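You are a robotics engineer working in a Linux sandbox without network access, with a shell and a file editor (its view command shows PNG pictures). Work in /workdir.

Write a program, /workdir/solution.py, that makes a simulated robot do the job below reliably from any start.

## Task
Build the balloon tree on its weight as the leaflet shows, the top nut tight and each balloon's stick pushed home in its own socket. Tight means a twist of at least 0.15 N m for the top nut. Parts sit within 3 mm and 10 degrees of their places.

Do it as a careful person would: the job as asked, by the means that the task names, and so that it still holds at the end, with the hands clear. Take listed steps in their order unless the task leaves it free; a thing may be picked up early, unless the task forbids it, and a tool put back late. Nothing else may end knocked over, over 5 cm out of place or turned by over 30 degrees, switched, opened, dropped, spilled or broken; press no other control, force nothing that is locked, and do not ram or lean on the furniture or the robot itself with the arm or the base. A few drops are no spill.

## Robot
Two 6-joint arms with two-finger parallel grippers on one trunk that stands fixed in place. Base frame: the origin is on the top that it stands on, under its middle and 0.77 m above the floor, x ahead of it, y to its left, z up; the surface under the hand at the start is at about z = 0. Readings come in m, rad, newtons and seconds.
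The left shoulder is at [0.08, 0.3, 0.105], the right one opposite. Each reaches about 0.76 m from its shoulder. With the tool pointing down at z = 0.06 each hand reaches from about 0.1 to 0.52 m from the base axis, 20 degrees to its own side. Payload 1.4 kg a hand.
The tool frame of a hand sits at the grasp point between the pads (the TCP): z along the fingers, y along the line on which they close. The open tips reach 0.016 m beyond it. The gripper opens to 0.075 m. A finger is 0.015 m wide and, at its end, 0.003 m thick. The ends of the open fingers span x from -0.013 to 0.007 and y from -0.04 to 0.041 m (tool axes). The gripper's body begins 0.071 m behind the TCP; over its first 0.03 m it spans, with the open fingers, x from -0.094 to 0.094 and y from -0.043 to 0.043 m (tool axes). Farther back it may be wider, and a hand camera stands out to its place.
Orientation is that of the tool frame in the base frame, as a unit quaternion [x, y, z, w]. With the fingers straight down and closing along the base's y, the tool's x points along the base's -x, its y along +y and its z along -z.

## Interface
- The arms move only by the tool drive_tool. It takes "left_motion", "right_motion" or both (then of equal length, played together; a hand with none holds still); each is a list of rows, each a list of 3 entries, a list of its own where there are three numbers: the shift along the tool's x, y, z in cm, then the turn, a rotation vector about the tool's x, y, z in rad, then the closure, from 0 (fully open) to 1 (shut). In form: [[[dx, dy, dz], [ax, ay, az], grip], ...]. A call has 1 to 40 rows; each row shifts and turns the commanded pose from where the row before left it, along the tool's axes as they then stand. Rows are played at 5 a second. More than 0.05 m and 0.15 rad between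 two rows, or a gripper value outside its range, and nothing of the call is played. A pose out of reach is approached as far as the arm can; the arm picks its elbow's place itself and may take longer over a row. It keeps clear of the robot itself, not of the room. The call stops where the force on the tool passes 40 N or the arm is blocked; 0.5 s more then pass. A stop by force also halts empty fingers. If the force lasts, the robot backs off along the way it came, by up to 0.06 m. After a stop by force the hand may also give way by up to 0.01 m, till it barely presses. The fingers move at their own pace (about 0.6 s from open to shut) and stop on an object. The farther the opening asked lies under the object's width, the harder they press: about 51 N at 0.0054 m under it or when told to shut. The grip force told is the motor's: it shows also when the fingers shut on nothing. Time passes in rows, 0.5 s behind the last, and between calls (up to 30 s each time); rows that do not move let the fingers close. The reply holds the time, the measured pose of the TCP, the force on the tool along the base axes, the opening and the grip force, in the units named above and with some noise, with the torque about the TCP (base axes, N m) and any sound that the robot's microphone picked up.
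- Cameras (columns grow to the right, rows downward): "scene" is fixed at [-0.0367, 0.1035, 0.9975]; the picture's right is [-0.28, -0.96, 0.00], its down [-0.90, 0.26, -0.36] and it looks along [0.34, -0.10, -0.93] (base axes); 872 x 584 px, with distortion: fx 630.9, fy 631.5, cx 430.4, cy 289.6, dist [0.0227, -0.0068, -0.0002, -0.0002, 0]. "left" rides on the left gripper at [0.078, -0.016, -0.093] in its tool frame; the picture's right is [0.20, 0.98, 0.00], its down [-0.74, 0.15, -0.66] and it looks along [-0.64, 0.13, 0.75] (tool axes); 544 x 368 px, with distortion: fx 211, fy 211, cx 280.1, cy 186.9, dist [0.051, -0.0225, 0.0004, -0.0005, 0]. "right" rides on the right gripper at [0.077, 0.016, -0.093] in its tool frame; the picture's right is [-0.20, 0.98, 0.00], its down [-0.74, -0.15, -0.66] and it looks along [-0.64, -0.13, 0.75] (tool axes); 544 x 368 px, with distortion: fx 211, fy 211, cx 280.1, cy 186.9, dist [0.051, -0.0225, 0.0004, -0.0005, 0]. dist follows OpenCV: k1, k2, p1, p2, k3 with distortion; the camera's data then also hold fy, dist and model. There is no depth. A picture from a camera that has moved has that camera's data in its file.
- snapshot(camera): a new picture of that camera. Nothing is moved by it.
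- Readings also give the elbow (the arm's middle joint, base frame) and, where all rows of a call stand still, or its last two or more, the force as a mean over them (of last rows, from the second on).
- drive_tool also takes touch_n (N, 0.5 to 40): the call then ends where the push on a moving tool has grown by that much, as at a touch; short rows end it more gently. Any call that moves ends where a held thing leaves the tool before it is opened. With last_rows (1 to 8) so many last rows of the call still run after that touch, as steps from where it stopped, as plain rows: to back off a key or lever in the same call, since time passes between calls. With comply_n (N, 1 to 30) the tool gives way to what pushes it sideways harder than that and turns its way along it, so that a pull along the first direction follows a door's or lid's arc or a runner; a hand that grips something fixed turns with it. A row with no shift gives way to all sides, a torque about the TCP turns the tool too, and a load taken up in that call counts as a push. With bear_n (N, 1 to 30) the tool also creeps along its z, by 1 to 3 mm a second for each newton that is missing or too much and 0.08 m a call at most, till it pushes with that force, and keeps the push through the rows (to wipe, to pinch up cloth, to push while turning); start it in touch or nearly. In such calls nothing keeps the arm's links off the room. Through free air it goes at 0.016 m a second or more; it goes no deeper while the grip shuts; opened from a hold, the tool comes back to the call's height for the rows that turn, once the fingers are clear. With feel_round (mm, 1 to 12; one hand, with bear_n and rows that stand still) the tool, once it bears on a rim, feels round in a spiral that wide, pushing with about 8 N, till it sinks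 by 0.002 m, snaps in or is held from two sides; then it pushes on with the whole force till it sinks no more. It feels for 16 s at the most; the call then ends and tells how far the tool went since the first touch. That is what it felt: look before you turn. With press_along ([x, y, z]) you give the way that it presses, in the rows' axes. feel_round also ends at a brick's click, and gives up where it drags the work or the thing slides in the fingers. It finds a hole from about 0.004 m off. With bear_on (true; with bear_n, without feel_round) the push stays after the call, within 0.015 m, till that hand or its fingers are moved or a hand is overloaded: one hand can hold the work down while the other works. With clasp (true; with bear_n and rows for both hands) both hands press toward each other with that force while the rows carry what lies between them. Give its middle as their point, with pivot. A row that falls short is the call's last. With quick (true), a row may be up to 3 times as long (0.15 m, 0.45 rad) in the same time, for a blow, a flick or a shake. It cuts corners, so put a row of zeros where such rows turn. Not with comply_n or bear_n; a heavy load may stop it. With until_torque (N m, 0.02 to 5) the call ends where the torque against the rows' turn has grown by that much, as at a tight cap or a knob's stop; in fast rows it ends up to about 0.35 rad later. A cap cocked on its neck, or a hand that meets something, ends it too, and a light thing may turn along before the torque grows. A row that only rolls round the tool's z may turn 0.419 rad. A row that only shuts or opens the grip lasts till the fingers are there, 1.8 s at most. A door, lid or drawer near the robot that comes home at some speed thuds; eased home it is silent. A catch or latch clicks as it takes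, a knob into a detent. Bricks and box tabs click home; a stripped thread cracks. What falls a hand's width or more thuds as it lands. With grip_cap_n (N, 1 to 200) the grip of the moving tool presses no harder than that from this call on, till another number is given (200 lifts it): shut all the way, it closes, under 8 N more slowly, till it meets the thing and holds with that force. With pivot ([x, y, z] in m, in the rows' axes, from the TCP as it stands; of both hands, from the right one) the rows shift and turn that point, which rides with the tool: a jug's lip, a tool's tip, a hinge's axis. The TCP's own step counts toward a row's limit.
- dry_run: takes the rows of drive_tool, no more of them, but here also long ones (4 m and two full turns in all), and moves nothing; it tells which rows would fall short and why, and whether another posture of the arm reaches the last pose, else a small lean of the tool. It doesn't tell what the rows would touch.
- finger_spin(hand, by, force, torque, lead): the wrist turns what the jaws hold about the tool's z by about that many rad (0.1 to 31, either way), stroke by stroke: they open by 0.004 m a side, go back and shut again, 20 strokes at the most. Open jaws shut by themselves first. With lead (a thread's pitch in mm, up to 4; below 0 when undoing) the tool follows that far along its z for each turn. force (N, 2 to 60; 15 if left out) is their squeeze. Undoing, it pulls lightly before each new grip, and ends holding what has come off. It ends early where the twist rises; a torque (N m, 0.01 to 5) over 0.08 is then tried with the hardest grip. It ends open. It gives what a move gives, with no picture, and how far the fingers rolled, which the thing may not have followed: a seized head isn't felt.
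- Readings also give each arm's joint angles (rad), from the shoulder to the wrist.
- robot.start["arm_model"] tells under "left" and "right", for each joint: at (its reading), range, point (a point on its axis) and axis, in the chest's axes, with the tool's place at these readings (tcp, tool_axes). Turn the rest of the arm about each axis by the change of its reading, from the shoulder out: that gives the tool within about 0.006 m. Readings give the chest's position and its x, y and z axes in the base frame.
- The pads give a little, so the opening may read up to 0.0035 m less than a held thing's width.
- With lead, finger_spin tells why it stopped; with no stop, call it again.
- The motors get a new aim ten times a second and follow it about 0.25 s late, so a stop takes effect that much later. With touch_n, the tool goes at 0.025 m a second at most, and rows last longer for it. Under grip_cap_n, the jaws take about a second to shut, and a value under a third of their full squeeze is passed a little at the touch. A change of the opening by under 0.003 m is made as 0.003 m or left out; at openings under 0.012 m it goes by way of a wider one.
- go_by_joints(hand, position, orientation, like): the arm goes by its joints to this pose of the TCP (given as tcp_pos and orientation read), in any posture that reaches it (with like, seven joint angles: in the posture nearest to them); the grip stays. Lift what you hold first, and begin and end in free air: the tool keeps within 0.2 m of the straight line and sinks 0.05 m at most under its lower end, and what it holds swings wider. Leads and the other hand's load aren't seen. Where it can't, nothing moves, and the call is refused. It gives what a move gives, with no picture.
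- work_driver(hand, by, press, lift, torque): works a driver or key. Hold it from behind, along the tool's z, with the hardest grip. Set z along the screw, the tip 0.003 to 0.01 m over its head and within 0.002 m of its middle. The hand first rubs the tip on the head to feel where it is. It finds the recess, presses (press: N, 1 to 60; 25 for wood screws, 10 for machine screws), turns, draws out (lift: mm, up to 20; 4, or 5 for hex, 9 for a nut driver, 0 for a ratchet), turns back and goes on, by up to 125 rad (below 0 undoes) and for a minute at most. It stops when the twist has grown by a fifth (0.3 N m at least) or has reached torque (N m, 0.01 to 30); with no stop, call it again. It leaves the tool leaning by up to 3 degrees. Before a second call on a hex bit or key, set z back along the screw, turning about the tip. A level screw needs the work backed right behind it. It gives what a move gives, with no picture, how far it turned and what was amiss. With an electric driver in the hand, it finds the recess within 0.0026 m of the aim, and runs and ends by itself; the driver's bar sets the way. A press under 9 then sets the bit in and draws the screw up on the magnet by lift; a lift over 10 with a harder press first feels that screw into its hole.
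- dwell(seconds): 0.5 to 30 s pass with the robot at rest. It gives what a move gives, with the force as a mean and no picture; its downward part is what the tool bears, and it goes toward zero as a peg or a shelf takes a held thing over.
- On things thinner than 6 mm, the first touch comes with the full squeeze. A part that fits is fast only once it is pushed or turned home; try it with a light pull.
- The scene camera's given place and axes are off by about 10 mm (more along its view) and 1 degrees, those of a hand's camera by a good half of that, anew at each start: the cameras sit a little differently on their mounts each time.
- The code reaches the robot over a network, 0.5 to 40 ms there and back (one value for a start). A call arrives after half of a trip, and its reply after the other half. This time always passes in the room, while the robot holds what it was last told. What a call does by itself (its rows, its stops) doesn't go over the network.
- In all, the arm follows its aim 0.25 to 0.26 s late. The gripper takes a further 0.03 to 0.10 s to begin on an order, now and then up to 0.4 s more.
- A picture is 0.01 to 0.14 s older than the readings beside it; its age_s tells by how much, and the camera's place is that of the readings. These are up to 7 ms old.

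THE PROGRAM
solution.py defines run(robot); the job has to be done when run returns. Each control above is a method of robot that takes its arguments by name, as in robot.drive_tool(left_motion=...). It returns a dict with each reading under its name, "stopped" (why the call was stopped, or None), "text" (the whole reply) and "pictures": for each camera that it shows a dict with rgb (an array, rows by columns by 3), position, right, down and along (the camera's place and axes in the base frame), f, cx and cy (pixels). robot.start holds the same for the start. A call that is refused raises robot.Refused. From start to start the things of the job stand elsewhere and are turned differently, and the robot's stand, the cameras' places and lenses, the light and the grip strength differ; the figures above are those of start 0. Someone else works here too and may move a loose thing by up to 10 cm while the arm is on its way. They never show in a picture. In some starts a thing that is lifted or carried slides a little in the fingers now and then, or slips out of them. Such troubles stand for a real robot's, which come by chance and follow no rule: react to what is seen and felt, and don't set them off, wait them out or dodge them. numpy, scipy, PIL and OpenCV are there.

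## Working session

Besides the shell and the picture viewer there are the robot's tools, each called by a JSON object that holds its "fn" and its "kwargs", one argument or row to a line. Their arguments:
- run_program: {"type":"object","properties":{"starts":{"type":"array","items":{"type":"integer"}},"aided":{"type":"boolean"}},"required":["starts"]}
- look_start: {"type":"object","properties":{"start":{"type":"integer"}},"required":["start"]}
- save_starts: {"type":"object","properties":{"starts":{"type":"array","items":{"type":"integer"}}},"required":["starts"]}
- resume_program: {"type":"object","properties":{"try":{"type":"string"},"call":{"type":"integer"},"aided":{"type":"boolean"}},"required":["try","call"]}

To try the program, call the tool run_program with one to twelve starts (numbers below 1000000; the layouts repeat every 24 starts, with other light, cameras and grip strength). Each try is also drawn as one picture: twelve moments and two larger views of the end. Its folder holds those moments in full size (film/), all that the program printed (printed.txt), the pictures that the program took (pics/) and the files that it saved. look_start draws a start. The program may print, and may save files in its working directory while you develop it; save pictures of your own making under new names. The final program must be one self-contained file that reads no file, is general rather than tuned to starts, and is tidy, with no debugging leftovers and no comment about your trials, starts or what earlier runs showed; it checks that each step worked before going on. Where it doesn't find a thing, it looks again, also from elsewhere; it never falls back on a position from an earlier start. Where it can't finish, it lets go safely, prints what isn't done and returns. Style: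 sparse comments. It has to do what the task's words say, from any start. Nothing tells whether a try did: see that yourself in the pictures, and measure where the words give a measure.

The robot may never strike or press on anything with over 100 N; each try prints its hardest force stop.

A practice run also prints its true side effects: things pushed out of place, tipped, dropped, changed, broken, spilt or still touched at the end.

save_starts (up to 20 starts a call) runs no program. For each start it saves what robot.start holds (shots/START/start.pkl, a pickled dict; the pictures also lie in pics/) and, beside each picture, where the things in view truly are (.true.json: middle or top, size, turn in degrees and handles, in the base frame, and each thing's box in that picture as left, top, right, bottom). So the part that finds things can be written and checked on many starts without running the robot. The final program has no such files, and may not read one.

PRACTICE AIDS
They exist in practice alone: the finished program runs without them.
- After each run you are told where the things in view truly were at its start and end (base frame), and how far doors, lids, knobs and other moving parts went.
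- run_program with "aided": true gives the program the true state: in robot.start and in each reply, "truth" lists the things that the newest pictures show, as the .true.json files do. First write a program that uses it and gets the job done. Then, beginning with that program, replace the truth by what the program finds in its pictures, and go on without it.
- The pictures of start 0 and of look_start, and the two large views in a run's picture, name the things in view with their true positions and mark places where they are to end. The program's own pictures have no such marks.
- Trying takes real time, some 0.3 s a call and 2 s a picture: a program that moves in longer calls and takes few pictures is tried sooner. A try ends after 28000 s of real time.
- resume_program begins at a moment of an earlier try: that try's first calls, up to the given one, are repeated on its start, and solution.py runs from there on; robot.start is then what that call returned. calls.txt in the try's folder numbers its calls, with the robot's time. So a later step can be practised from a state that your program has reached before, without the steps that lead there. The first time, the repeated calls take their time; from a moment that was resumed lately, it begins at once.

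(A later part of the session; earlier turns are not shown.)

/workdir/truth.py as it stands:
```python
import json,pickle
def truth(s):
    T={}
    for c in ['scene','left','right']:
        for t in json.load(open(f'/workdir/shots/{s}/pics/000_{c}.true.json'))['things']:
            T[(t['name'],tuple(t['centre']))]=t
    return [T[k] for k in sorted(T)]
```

View /workdir/v/a.png

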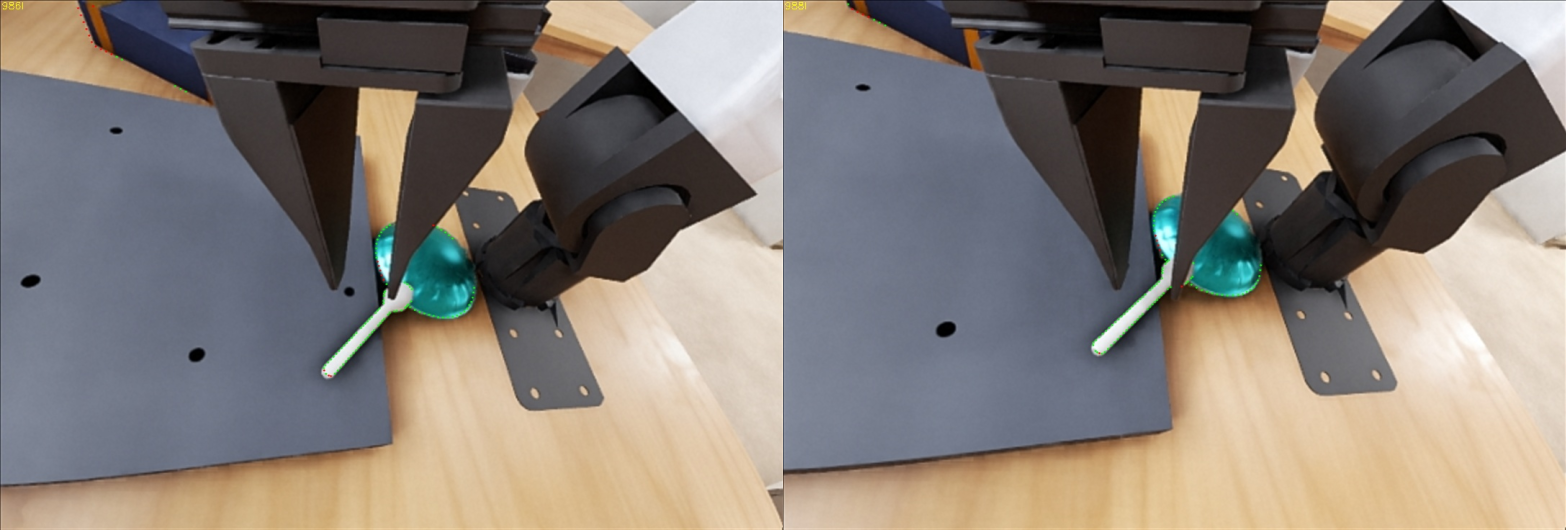

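```bash
cd /workdir && export OMP_NUM_THREADS=1 OPENBLAS_NUM_THREADS=1 && cat simall.sh; grep -n "refit" *.py | head; (time ./simall.sh 3 2 17 5 9 12 20) 2>&1 | cut -c1-250 | tail -30
```

```text
#!/bin/bash
# simall.sh SEED layouts...
export OMP_NUM_THREADS=1 OPENBLAS_NUM_THREADS=1
S=$1; shift; python -c "import dev"
printf "%s\n" "$@" | xargs -P2 -I{} python sim.py $S {} 2>&1 | sed 's/ sl[LR]//g; s/ the / /g' | cut -c1-${W:-210}
sim.py:41:    def refit(s,*a): pass
2  [252  28  -9 boR huL huR nuR puR stL h puR teL piR h h piR h h teL |  cpu32
17  [240  20  0 boR huL h huL nuR puR stL h puR piR h teL h piR h teL |  cpu37
5  [300  80  -15 boR huL huL nuL puL stL h h puR teL h piR h piR h h teL |  cpu42
9  [240 -80  -15 boR huR huR nuR puL h puL h h stL piR piR teL h teR~ |  cpu42
12  [220 -40  -0 boR huL huR nuR puR h stR h puR h piR teL piR h h teL |  cpu34
20  [220 -20  -15 boR huR huR nuR stL h h puL h puL piR h teL h piR h teL |  cpu46

real	2m8.771s
user	3m55.918s
sys	0m2.198s
```

```bash
cd /workdir && cat src/i_plan.py src/l_plan.py
```

```text
# ---------------------------------------------------------------- choosing grasps

APPROACH, LIFT, HOVER = 0.045, 0.035, 0.012


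def symmetries(kind, any_spin=False):
    n = 16 if any_spin else SHAPES[kind].fold or 24
    turns = pose(rz(np.arange(n) * 2 * PI / n))
    return np.concatenate([turns, turns @ pose(rx(PI))]) if kind == 'sleeve' else turns


class Grasp:
    """G is the tool's pose in the thing's frame; the pads meet the thing at the origin of its frame 'spot'."""

    def __init__(self, name, spot, width, merit, G, slack=0.016, approach=APPROACH):
        self.name, self.spot, self.width, self.merit, self.G, self.slack = name, spot, width, merit, G, slack
        self.opening, self.approach = width + slack, approach

    def turned(self, S):
        return Grasp(self.name, S @ self.spot, self.width, self.merit, S @ self.G, self.slack, self.approach)

    def widened(self, more):
        return Grasp(self.name, self.spot, self.width, self.merit, self.G, self.slack + more, self.approach)

    def room_round(self, shape, backs):
        """How near the open hand gets to the thing when it is drawn back by these distances."""
        B, way = tool_beads('left', self.opening), np.array([backed(self.G, back) for back in backs])
        return clearance_of(apply(way, B[:, :3]), B[:, 3], [(shape, np.eye(4))], False)

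    def opens_round(self, shape):
        return self.room_round(shape, (0, 0.012, 0.03)).min() > 0.002

    def led_in(self, shape):
        """The same grasp, approached from where the thing is no longer between the fingers."""
        backs = APPROACH * np.array([1, 1.5, 2])
        self.approach = backs[np.argmax(np.r_[self.room_round(shape, backs[:2]) > self.slack / 2 + 0.002, True])]
        return self


def pinches(name, width, merit, heights, azimuths=(0,), depths=(0.002, 0.009), at=np.eye(4)):
    """Grasps across the z axis of a frame, from all sides."""
    return [Grasp(name, spot, width, merit - 12 * depth, spot @ pose(ry(PI + pitch)) @ pose(None, [0.002, 0, -depth]))
            for z in heights for azimuth in azimuths for spot in [at @ pose(rz(azimuth), [0, 0, z])]
            for pitch in np.arange(-15, 15) * PI / 15 for depth in depths]


def grasps(kind):
    shape = SHAPES[kind]
    if hasattr(shape, 'grasps'):
        return shape.grasps
    if kind in BALLOONS:
        found = [grasp.widened(0.006) for grasp in pinches('body', 0.032, 0.3, [BELLY[kind] - 0.002], depths=(0.003,))]
        found += pinches('stick', 0.006, 0, (0.032, 0.041), np.arange(8) * PI / 8, (0.005, 0.0115))
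        found += pinches('stick', 0.006, -0.2, (0.012, 0.022), np.arange(-1, 2) * PI / 12, (0.0115,))
    elif kind in SOCKETS:
        found = pinches('socket', 0.0142, 0, [-0.0075], np.arange(4) * PI / 2, (0.004, 0.009), SOCKETS[kind][0])
        found += pinches('body', 0.028, 0.2, [0.01]) if kind == 'hub2' else []
        found += pinches('faces', HUB, -0.2, [0], (0, PI), (0.005, 0.01), pose(rx(PI / 2), [0, 0, HUB / 2]))
    elif kind == 'bow':
        found = pinches('dome', 0.039, 0, [0.008], np.arange(4) * PI / 8, (0.004, 0.01))
        found += pinches('peg', 0.006, -0.2, [-0.0075], np.arange(4) * PI / 8, (0.0105,))
    elif kind == 'weight':
        found = pinches('rod', 0.0098, 0, (0.07, 0.085, 0.1), np.arange(4) * PI / 2, (-0.003,))
    else:
        width, length, off = (0.022, SLEEVE, 0.004) if kind == 'sleeve' else (0.0254, NUT, 0.009)
        found = pinches('body', width, 0, [0]) + pinches('body', width, -12 * off, (-off, off))
        found += [g for g in pinches('faces', length, -0.4, [0], (0, PI), (0.008,), pose(rx(PI / 2))) if g.G[1, 2] > 0.99]
    G, B = np.array([g.G for g in found]), np.array([tool_beads('left', g.width) for g in found])
    fits = clearance_of(apply(G, B[..., :3]), B[..., 3], [(shape, np.eye(4))], False) > -0.0015
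    shape.grasps = [grasp.led_in(shape) for grasp, ok in zip(found, fits) if ok and grasp.opens_round(shape)]
    return shape.grasps


def backed(T, distance):
    return T @ pose(None, [0, 0, -distance])


def raised(T, distance):
    return T @ pose(None, [0, 0, distance])


def ease_of(room, stages, leeway=0.0):
    """How comfortable runs of tool poses are, or -1; each stage is (poses, opening, clearance needed)."""
    solved = [room.solve(Ts) for Ts, _, _ in stages]
    margin = np.min([m for _, m in solved], 0) - 0.1 + 20 * leeway
    steady = np.max([np.abs(q - solved[0][0]).max(-1) for q, _ in solved], 0) < 1.1
    mishaps = room.mishaps(stages[0][0])
    spare = np.where((margin > 0) & steady & (mishaps < 2), 0.008, -1)
    for (q, _), (_, gap, need) in zip(solved, stages):
        i = np.flatnonzero(spare > 0)
        spare[i] = np.minimum(spare[i], room.clearance(q[i], tool_beads(room.hand, gap)) - need + leeway)
    return np.where(spare > 0, (np.sqrt(np.clip(margin, 0, 0.3)) + 4 * np.sqrt(np.abs(spare))) / (1 + 3 * mishaps), -1)


def rated(room, poses, candidates, stages, leeway=0.0, skew=0.0):
    """For each grasp that works at one of the thing's poses, turned by skew about the pads: (ease, the best such pose)."""
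    out = {}
    for sizes in {(grasp.width, grasp.approach) for grasp in candidates}:
        group = [grasp for grasp in candidates if (grasp.width, grasp.approach) == sizes]
        pads = (poses[:, None] @ np.array([grasp.spot for grasp in group]))[..., :3, 3]
        T = pose(rz(skew), pads - pads @ rz(skew).T) @ poses[:, None]
        G = np.tile([grasp.G for grasp in group], (len(poses), 1, 1))
        ease = ease_of(room, stages(T.reshape(-1, 4, 4), G, group[0]), leeway).reshape(len(poses), -1)
        out.update({g: (e.max() + g.merit, T[e.argmax(), k]) for k, (g, e) in enumerate(zip(group, ease.T)) if e.max() >= 0})
    return out


def taking(T, G, grasp, graze=0.0):
    """The stages of picking a thing up; the fingertips may graze what it lies on."""
    tools = T @ G
    return [(shifted(tools, graze * EZ), grasp.opening, 0.0015), (backed(tools, grasp.approach / 2), grasp.opening, 0.004),
            (backed(tools, grasp.approach), grasp.opening, 0.006), (shifted(tools, LIFT * EZ), grasp.width, 0.003)]


def hand_room(hand, pairs):
    """For pairs of grasps, the first by this hand: how near the hands get while either comes or goes."""
    room = np.ones(len(pairs))
    for mover, order in ((hand, 1), (OTHER[hand], -1)):
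        for widths in {(a.width, b.width) for a, b in pairs}:
            i = [k for k, (a, b) in enumerate(pairs) if (a.width, b.width) == widths and room[k] > 0]
            if i:
                moving, still = zip(*(pairs[k][::order] for k in i))
                T = inv(np.array([g.G for g in still])) @ np.array([g.G for g in moving])
                bodies = hand_bodies(np.eye(4), still[0].width)
                for gap, back in ((moving[0].width, 0), *((moving[0].opening, back) for back in (0, 0.012, 0.03))):
                    B = tool_beads(mover, gap)
                    room[i] = np.minimum(room[i], clearance_of(apply(backed(T, back), B[:, :3]), B[:, 3], bodies, False))
    return room


class Place:
    """Where a part belongs in the weight's frame, and how far above that (along its z) it starts to go in."""

    def __init__(self, step, name, kind, T, depth, host=None, rest=0.0):
        self.step, self.name, self.kind, self.T, self.depth, self.host, self.rest = step, name, kind, T, depth, host, rest
        self.body = SHAPES[kind], T

    def putting(self, T, G, grasp):
        tools, free = raised(T, self.rest) @ G, grasp.width + 0.008
        return [(tools, free, 0.002), (raised(T, (self.rest + self.depth) / 2) @ G, grasp.width, 0.003),
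                (raised(T, self.depth + HOVER) @ G, grasp.width, 0.006), (backed(tools, 0.03), free, 0.003)]

    def access(self, filled, n=70):
        """Some ways for a hand to put the part here when those places are filled: (grasp, pose) pairs."""
        bodies, found = [(SHAPES['weight'], np.eye(4))] + [place.body for place in filled], []
        pairs = [(grasp, self.T @ S) for grasp in grasps(self.kind) for S in symmetries(self.kind)]
        for width in {grasp.width for grasp in grasps(self.kind)}:
            group = [pair for pair in pairs if pair[0].width == width]
            group = [group[k] for k in RNG.permutation(len(group))[:900]]
            T, G, fit = np.array([T for _, T in group]), np.array([g.G for g, _ in group]), np.arange(len(group))
            for tools, gap, need in self.putting(T, G, group[0][0]):
                B = tool_beads('left', gap)
                fit = fit[clearance_of(apply(tools[fit], B[:, :3]), B[:, 3], bodies) > need] if len(fit) else fit
            found += [group[k] for k in fit[:n]]
        return found


def leaflet_steps():
    """The places in the order of the leaflet; the weight's front is its -y side."""
    low, high, plug = DECK + SLEEVE, DECK + 2 * SLEEVE + HUB, 0.018

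    def on_rod(step, name, kind, bottom, rest=0.0):
        T = pose(None, [0, 0, bottom - SHAPES[kind].corners[:, 2].min()])
        return Place(step, name, kind, T, ROD_TOP - bottom, rest=rest)

    def balloon(step, name, kind, host, k):
        mouth = host.T @ SOCKETS[host.kind][k]
        return Place(step, name, kind, raised(pose(swing(EZ, mouth[:3, 2]), mouth[:3, 3]), 0.0012 - plug), plug, host)

    four, two = on_rod(3, 'four-socket hub', 'hub4', low), on_rod(5, 'two-socket hub', 'hub2', high)
    return [on_rod(2, 'lower sleeve', 'sleeve', DECK), Place(2, 'bow', 'bow', pose(None, BOW_HOLE), PEG), four,
            on_rod(4, 'upper sleeve', 'sleeve', low + HUB), two, on_rod(6, 'top nut', 'nut', high + HUB, 0.0072),
            Place(7, 'star', 'star', pose(None, [0, 0, high + HUB + NUT - plug]), plug),
            balloon(7, 'right purple heart', 'purple', two, 0), balloon(7, 'left purple heart', 'purple', two, 1),
            balloon(8, 'right teal balloon', 'teal', four, 0), balloon(8, 'left teal balloon', 'teal', four, 1),
            balloon(8, 'left pink heart', 'pink', four, 2), balloon(8, 'right pink heart', 'pink', four, 3)]


PLACES = leaflet_steps()
TOP_NUT = PLACES[5]


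# ---------------------------------------------------------------- deciding what to do next

NUT_GRIP = 0.145
EFFORTS = (False, 0, 14), (False, 0.001, 40), (True, 0, 14), (True, 0.002, 40)


def eases(options):
    return {grasp: ease for grasp, (ease, _) in options.items()}


def over_nut(hand, W, rolls, tilt=0.0):
    """Tool poses that hold the nut from above, rolled clockwise by these angles."""
    spot = apply(W, [[0, 0, NUT_GRIP]])
    outward = heading(spot - BASE * [1, -1 if hand == 'left' else 1, 1])
    return pose(rz(outward) @ ry(PI - tilt) @ rz(rolls), spot)


def footprint_room(Ws, bodies):
    edge = np.linspace(-1, 1, 9)
    P = np.vstack([brick(0.065 * xs, 0.07 * ys, (0.008, 0.03)) for xs, ys in ((edge, edge[::8]), (edge[::8], edge), (edge[2::4], edge[2::4]))])
    return clearance_of(apply(Ws, P), 0, bodies, False)


def tree_bodies(W, filled):
    return [(SHAPES['weight'], W)] + [(shape, W @ T) for shape, T in (place.body for place in filled)]


class Planner(Handler):

    def __init__(self, robot):
        super().__init__(robot)
        self.placed, self.crowding, self.proven = {}, {}, {}
        self.any_spin, self.leeway, self.tries = EFFORTS[0]

    def open_places(self):
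        """The places of the first step of the leaflet that isn't done."""
        rest = [place for place in PLACES if place not in self.placed]
        return [place for place in rest if place.step == rest[0].step]

    def site(self, place):
        """Where a place truly is."""
        if place.host in self.placed:
            return self.where(self.placed[place.host]) @ inv(place.host.T) @ place.T
        return self.weight.T @ place.T

    def put_options(self, hand, place, candidates, but=(), leeway=0.0, filled=()):
        room = self.room(hand, (OTHER[hand], *but), laden=False)
        room.bodies += [(SHAPES[other.kind], self.site(other)) for other in filled]
        poses = self.site(place) @ symmetries(place.kind, self.any_spin and place.kind in SUNK)
        leeway += self.leeway
        if place.kind in BALLOONS:
            others = [(t.shape, self.where(t)) for t in self.parts(BALLOONS) if t not in but and t.parent not in HANDS] + FIXTURES
            P = shape_beads(SHAPES[place.kind])[:, :3]
            poses = poses[np.all([clearance_of(apply(raised(poses, up), P), 0, others) > need - leeway
                                  for up, need in ((0, 0.001), (place.depth + HOVER, 0.006))], 0)]
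        return rated(room, poses, candidates, place.putting, leeway) if len(poses) and candidates else {}

    def passing(self, thing, giver, firsts, lasts, tries):
        """A handover from one of the giver's rated grasps to one of the other hand's: (first, second, pose), or None."""
        for first, second, Ts in islice(self.matches(thing, giver, firsts, lasts), tries):
            T = self.meeting(thing, giver, first, second, Ts)
            if T is not None:
                return first, second, T
        return None

    def passing_back(self, thing, giver, firsts, lasts, tries):
        """The first of two handovers that lead to another of the giver's own grasps."""
        between = {**{grasp: grasp.merit for grasp in grasps(thing.kind)}, **self.proven.get(thing.kind, {})}
        for first, second, Ts in islice(self.matches(thing, giver, firsts, between), 4 * tries):
            if self.passing(thing, OTHER[giver], {second: 0}, lasts, 2):
                T = self.meeting(thing, giver, first, second, Ts)
                if T is not None:
                    self.proven.setdefault(thing.kind, {})[second] = 1
                    return first, second, T
        return None

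    def way(self, place, thing, starts, hops, ends):
        """How to get to the place from one of each hand's rated grasps by so many handovers: (worth, hand, grasp, handover)."""
        if hops == 0:
            leeway = 0.003 if thing.parent else 0
            return [(starts[hand][grasp] + ease, hand, grasp, None) for hand in starts
                    for grasp, ease in eases(self.put_options(hand, place, list(starts[hand]), (thing,), leeway)).items()]
        if hops == 1:
            ends[place, thing] = {hand: eases(self.put_options(hand, place, grasps(thing.kind), (thing,))) for hand in HANDS}
        found = {}
        for hand in starts:
            lasts = ends[place, thing][OTHER[hand] if hops == 1 else hand]
            found[hand] = lasts and (self.passing if hops == 1 else self.passing_back)(thing, hand, starts[hand], lasts, self.tries)
        return [(starts[hand][plan[0]], hand, plan[0], plan[1:]) for hand, plan in found.items() if plan]

    def by_urgency(self, places):
        """The places in groups; those that their neighbours would close in come first."""
        if len(places) < 2 or places[0].kind not in BALLOONS:
            return [places]
        key = tuple(places)
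        if key not in self.crowding:
            loose = [thing for thing in self.parts({place.kind for place in places}) if thing.parent is not self.weight]
            self.crowding = {key: {place: sum(max(ease - grasp.merit, 0) for hand in HANDS for grasp, ease in eases(self.put_options(
                hand, place, grasps(place.kind), loose, filled=[other for other in places if other is not place])).items())
                for place in places}}
        room = self.crowding[key]
        return [[place] for place in sorted(places, key=room.get) if room[place] < 2.5] + [[place for place in places if room[place] >= 2.5]]

    def choose(self, places, things, efforts):
        """The next thing to move: (place, thing, hand, grasp, pose to take it at, handover), or None."""
        self.any_spin, self.leeway, self.tries = EFFORTS[0]
        groups = self.by_urgency(places)
        for self.any_spin, self.leeway, self.tries in efforts:
            options = {thing: {thing.parent: {self.holding(thing.parent): (0, None)}} if thing.parent else
                       {hand: self.take_options(hand, thing, self.leeway) for hand in HANDS} for thing in things}
            starts = {thing: {hand: eases(own) for hand, own in options[thing].items() if own} for thing in things}
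            for group in groups:
                ends = {}
                for hops in range(3):
                    plans = [(*plan, place, thing) for place in group for thing in things if thing.kind == place.kind and starts[thing]
                             for plan in self.way(place, thing, starts[thing], hops, ends)]
                    if plans:
                        _, hand, grasp, handover, place, thing = max(plans, key=lambda plan: plan[0])
                        return place, thing, hand, grasp, options[thing][hand][grasp][1], handover
        return None

    def in_the_way(self, places, things):
        """A loose part that keeps the hands from the things, and how to take it: (part, hand, grasp, pose), or None."""
        middles = np.array([apply(self.where(thing), thing.shape.middle) for thing in things])
        near = sorted((t for t in self.parts() if t.parent is None and t not in things),
                      key=lambda t: norm(apply(t.T, t.shape.middle) - middles).min())[:5]
        for self.ignored in [[t] for t in near] + [near[:n] for n in range(2, len(near) + 1)]:
            helps, parts, self.ignored = self.choose(places, things, EFFORTS[1:2]), self.ignored, []
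            found = helps and self.any_take(parts[::-1], 0.001)
            if found:
                return found
        return None

    def any_take(self, parts, leeway):
        """The first of the parts that a hand can take, and how, or None."""
        for part in parts:
            options = [(ease - abs(grasp.G[2, 2]), hand, grasp, T) for hand in HANDS
                       for grasp, (ease, T) in self.take_options(hand, part, leeway).items()]
            if options:
                return part, *max(options, key=lambda option: option[0])[1:]
        return None

    def putting_ease(self, place, filled, pairs, W):
        """How well a hand gets to the place, by one of these ways, if the weight stands at W."""
        gone = self.parts({other.kind for other in PLACES if other.step <= place.step})
        bodies, found = tree_bodies(W, filled) + self.bodies((*HANDS, *self.tree(), *gone)), [0, 0]
        for width in {grasp.width for grasp, _ in pairs}:
            group = [pair for pair in pairs if pair[0].width == width]
            stages = place.putting(W @ np.array([T for _, T in group]), np.array([grasp.G for grasp, _ in group]), group[0][0])
            for hand in HANDS:
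                found += list(ease_of(Room(hand, self.world, bodies, WIDE), stages))
        return np.mean(sorted(found)[-2:])

    def taking_ease(self, thing, W):
        """How well a hand gets to a loose part when its turn comes, if the weight stands at W."""
        step = max(place.step for place in PLACES if place.kind == thing.kind)
        tree = tree_bodies(W, [place for place in PLACES if place.step < step + (thing.kind in BALLOONS)])
        self.ignored = self.tree() + self.parts()
        options = [ease for hand in HANDS for ease in eases(self.take_options(hand, thing, 0.001, tree)).values()]
        self.ignored = []
        return min(len(options), 8) / 8

    def best_stand(self):
        """Where the weight should stand so that the arms reach all places, and all loose parts."""
        W = self.weight.T
        grid = brick(np.arange(0.18, 0.33, 0.02), np.arange(-0.1, 0.11, 0.02), np.arange(24) * PI / 12)
        around = self.bodies((*HANDS, *self.tree()))
        Ws = pose(rz(grid[:, 2]), grid * [1, 1, 0])
        Ws = np.concatenate([[W], Ws[footprint_room(Ws, around + FIXTURES) > 0.012]])
        rooms = {hand: Room(hand, self.world, [], WIDE) for hand in HANDS}
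        nut = np.max([rooms[hand].solve(over_nut(hand, Ws, np.array([-1.5, 0, 1.5])))[1].min(1) for hand in HANDS], 0)
        turn = np.abs(wrap(heading(Ws[:, :3, 0]) - heading(W[:3, 0])))
        worth = 4 * np.minimum(nut - 0.06, 0) - 0.06 * turn - 0.2 * norm(Ws[:, :3, 3] - W[:3, 3])
        near = [t for t in self.parts() if t.parent is None and t.T[2, 2] < 0.95 and abs(t.T[1, 3]) < 0.25]
        rough, cases = worth.copy(), []
        for thing in near:
            rough -= 4 * np.maximum(0.2 - norm(Ws[:, :2, 3] - thing.T[:2, 3]), 0)
        for k, place in enumerate(PLACES[::-1]):
            earlier = [other for other in PLACES if other.step < place.step]
            mates = [other for other in PLACES if other.step == place.step and other is not place]
            variants = ((earlier + mates, 0), (earlier, 0.5))[:1 + (place.step > 6)]
            cases.append([(place, filled, place.access(filled), toll) for filled, toll in variants])
            alive, gain = np.argsort(-rough)[:max(900 >> k // 2, 120)], -1
            for _, _, pairs, toll in filter(lambda case: case[2], cases[-1]):
                tools = np.array([[raised(T, up) @ grasp.G for up in (0, place.depth + HOVER)] for grasp, T in pairs])
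                margins = np.hstack([room.solve(Ws[alive, None, None] @ tools)[1].min(2) for room in rooms.values()])
                gain = np.maximum(gain, np.clip(np.sort(margins, 1)[:, -4:].mean(1) - 0.1, -0.2, 0.2) * (1 - toll) - 0.05 * toll)
            rough[np.setdiff1d(np.arange(len(Ws)), alive)] = -99
            rough[alive] += gain + 3 * np.minimum(gain - 0.05, 0)
        best = []
        for k in [0, *np.argsort(-rough)[:120]]:
            room = footprint_room(np.array([blend(W, Ws[k], s) for s in np.linspace(0, 1, 12)]), around)
            fresh = all(differ('weight', Ws[k], Ws[other], 0.025, 0.3) for _, other, _ in best)
            if len(best) < 12 and fresh and room.min() > min(room[0] - 0.002, 0.008):
                each = [max(self.putting_ease(*case[:3], Ws[k]) * (1 - case[3]) for case in variants) for variants in cases]
                takes = sum(0.5 * np.sqrt(self.taking_ease(thing, Ws[k])) for thing in near)
                best.append((worth[k] + min(each) + np.mean(each) + takes + 0.05 * (k == 0), k, each))
        self.debug = best, Ws, nut
        return Ws[max(best)[1]]
```

```bash
cd /workdir && sed -i '/def refit(s,\*a): pass/d' sim.py && cp -r src src_bak_1130 && cat solution.py exp3.py && sed -n 150,175p x.py
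```

```text
import sys; sys.path.insert(0,'/workdir')
from exp3 import run
from x import *
def run(robot):
    TROUBLE[1]=8; WALL[0]=4500; full(robot)
    TROUBLE[0]+=1
    if TROUBLE[0]>TROUBLE[1]: raise RuntimeError('too many setbacks')
    s.in_trouble=True; save(s); s.in_trouble=False; say('== ck (trouble)',now(s)); return _rec(s)
Builder.recover=recover
def shot_of(run,n,cam):
    import json; f='/workdir/runs/%s/pics/%03d_%s'%(run,n,cam); p=json.load(open(f+'.json')); p['rgb']=cv2.imread(f+'.png')[...,::-1]; return p
def full(robot,steps=None):
    LOG[0]=open('log.txt','w'); job=None
    try:
        if robot.start['t']>0: job=resumed(robot)
        else: job=Builder(dev.Rec(robot)); job.survey()
        if steps: steps(job)
        else:
            if getattr(job,'in_trouble',False): job.recover()
            job.build(); job.stand_down()
        print('undone',job.undone(),now(job),'cpu %.0f'%time.process_time(),'rss %d'%(resource.getrusage(0).ru_maxrss/1024))
    except Exception:
        print(''.join(traceback.format_exc().splitlines(True)[-3:])); say(traceback.format_exc())
        if job: save(job,'crash')
```

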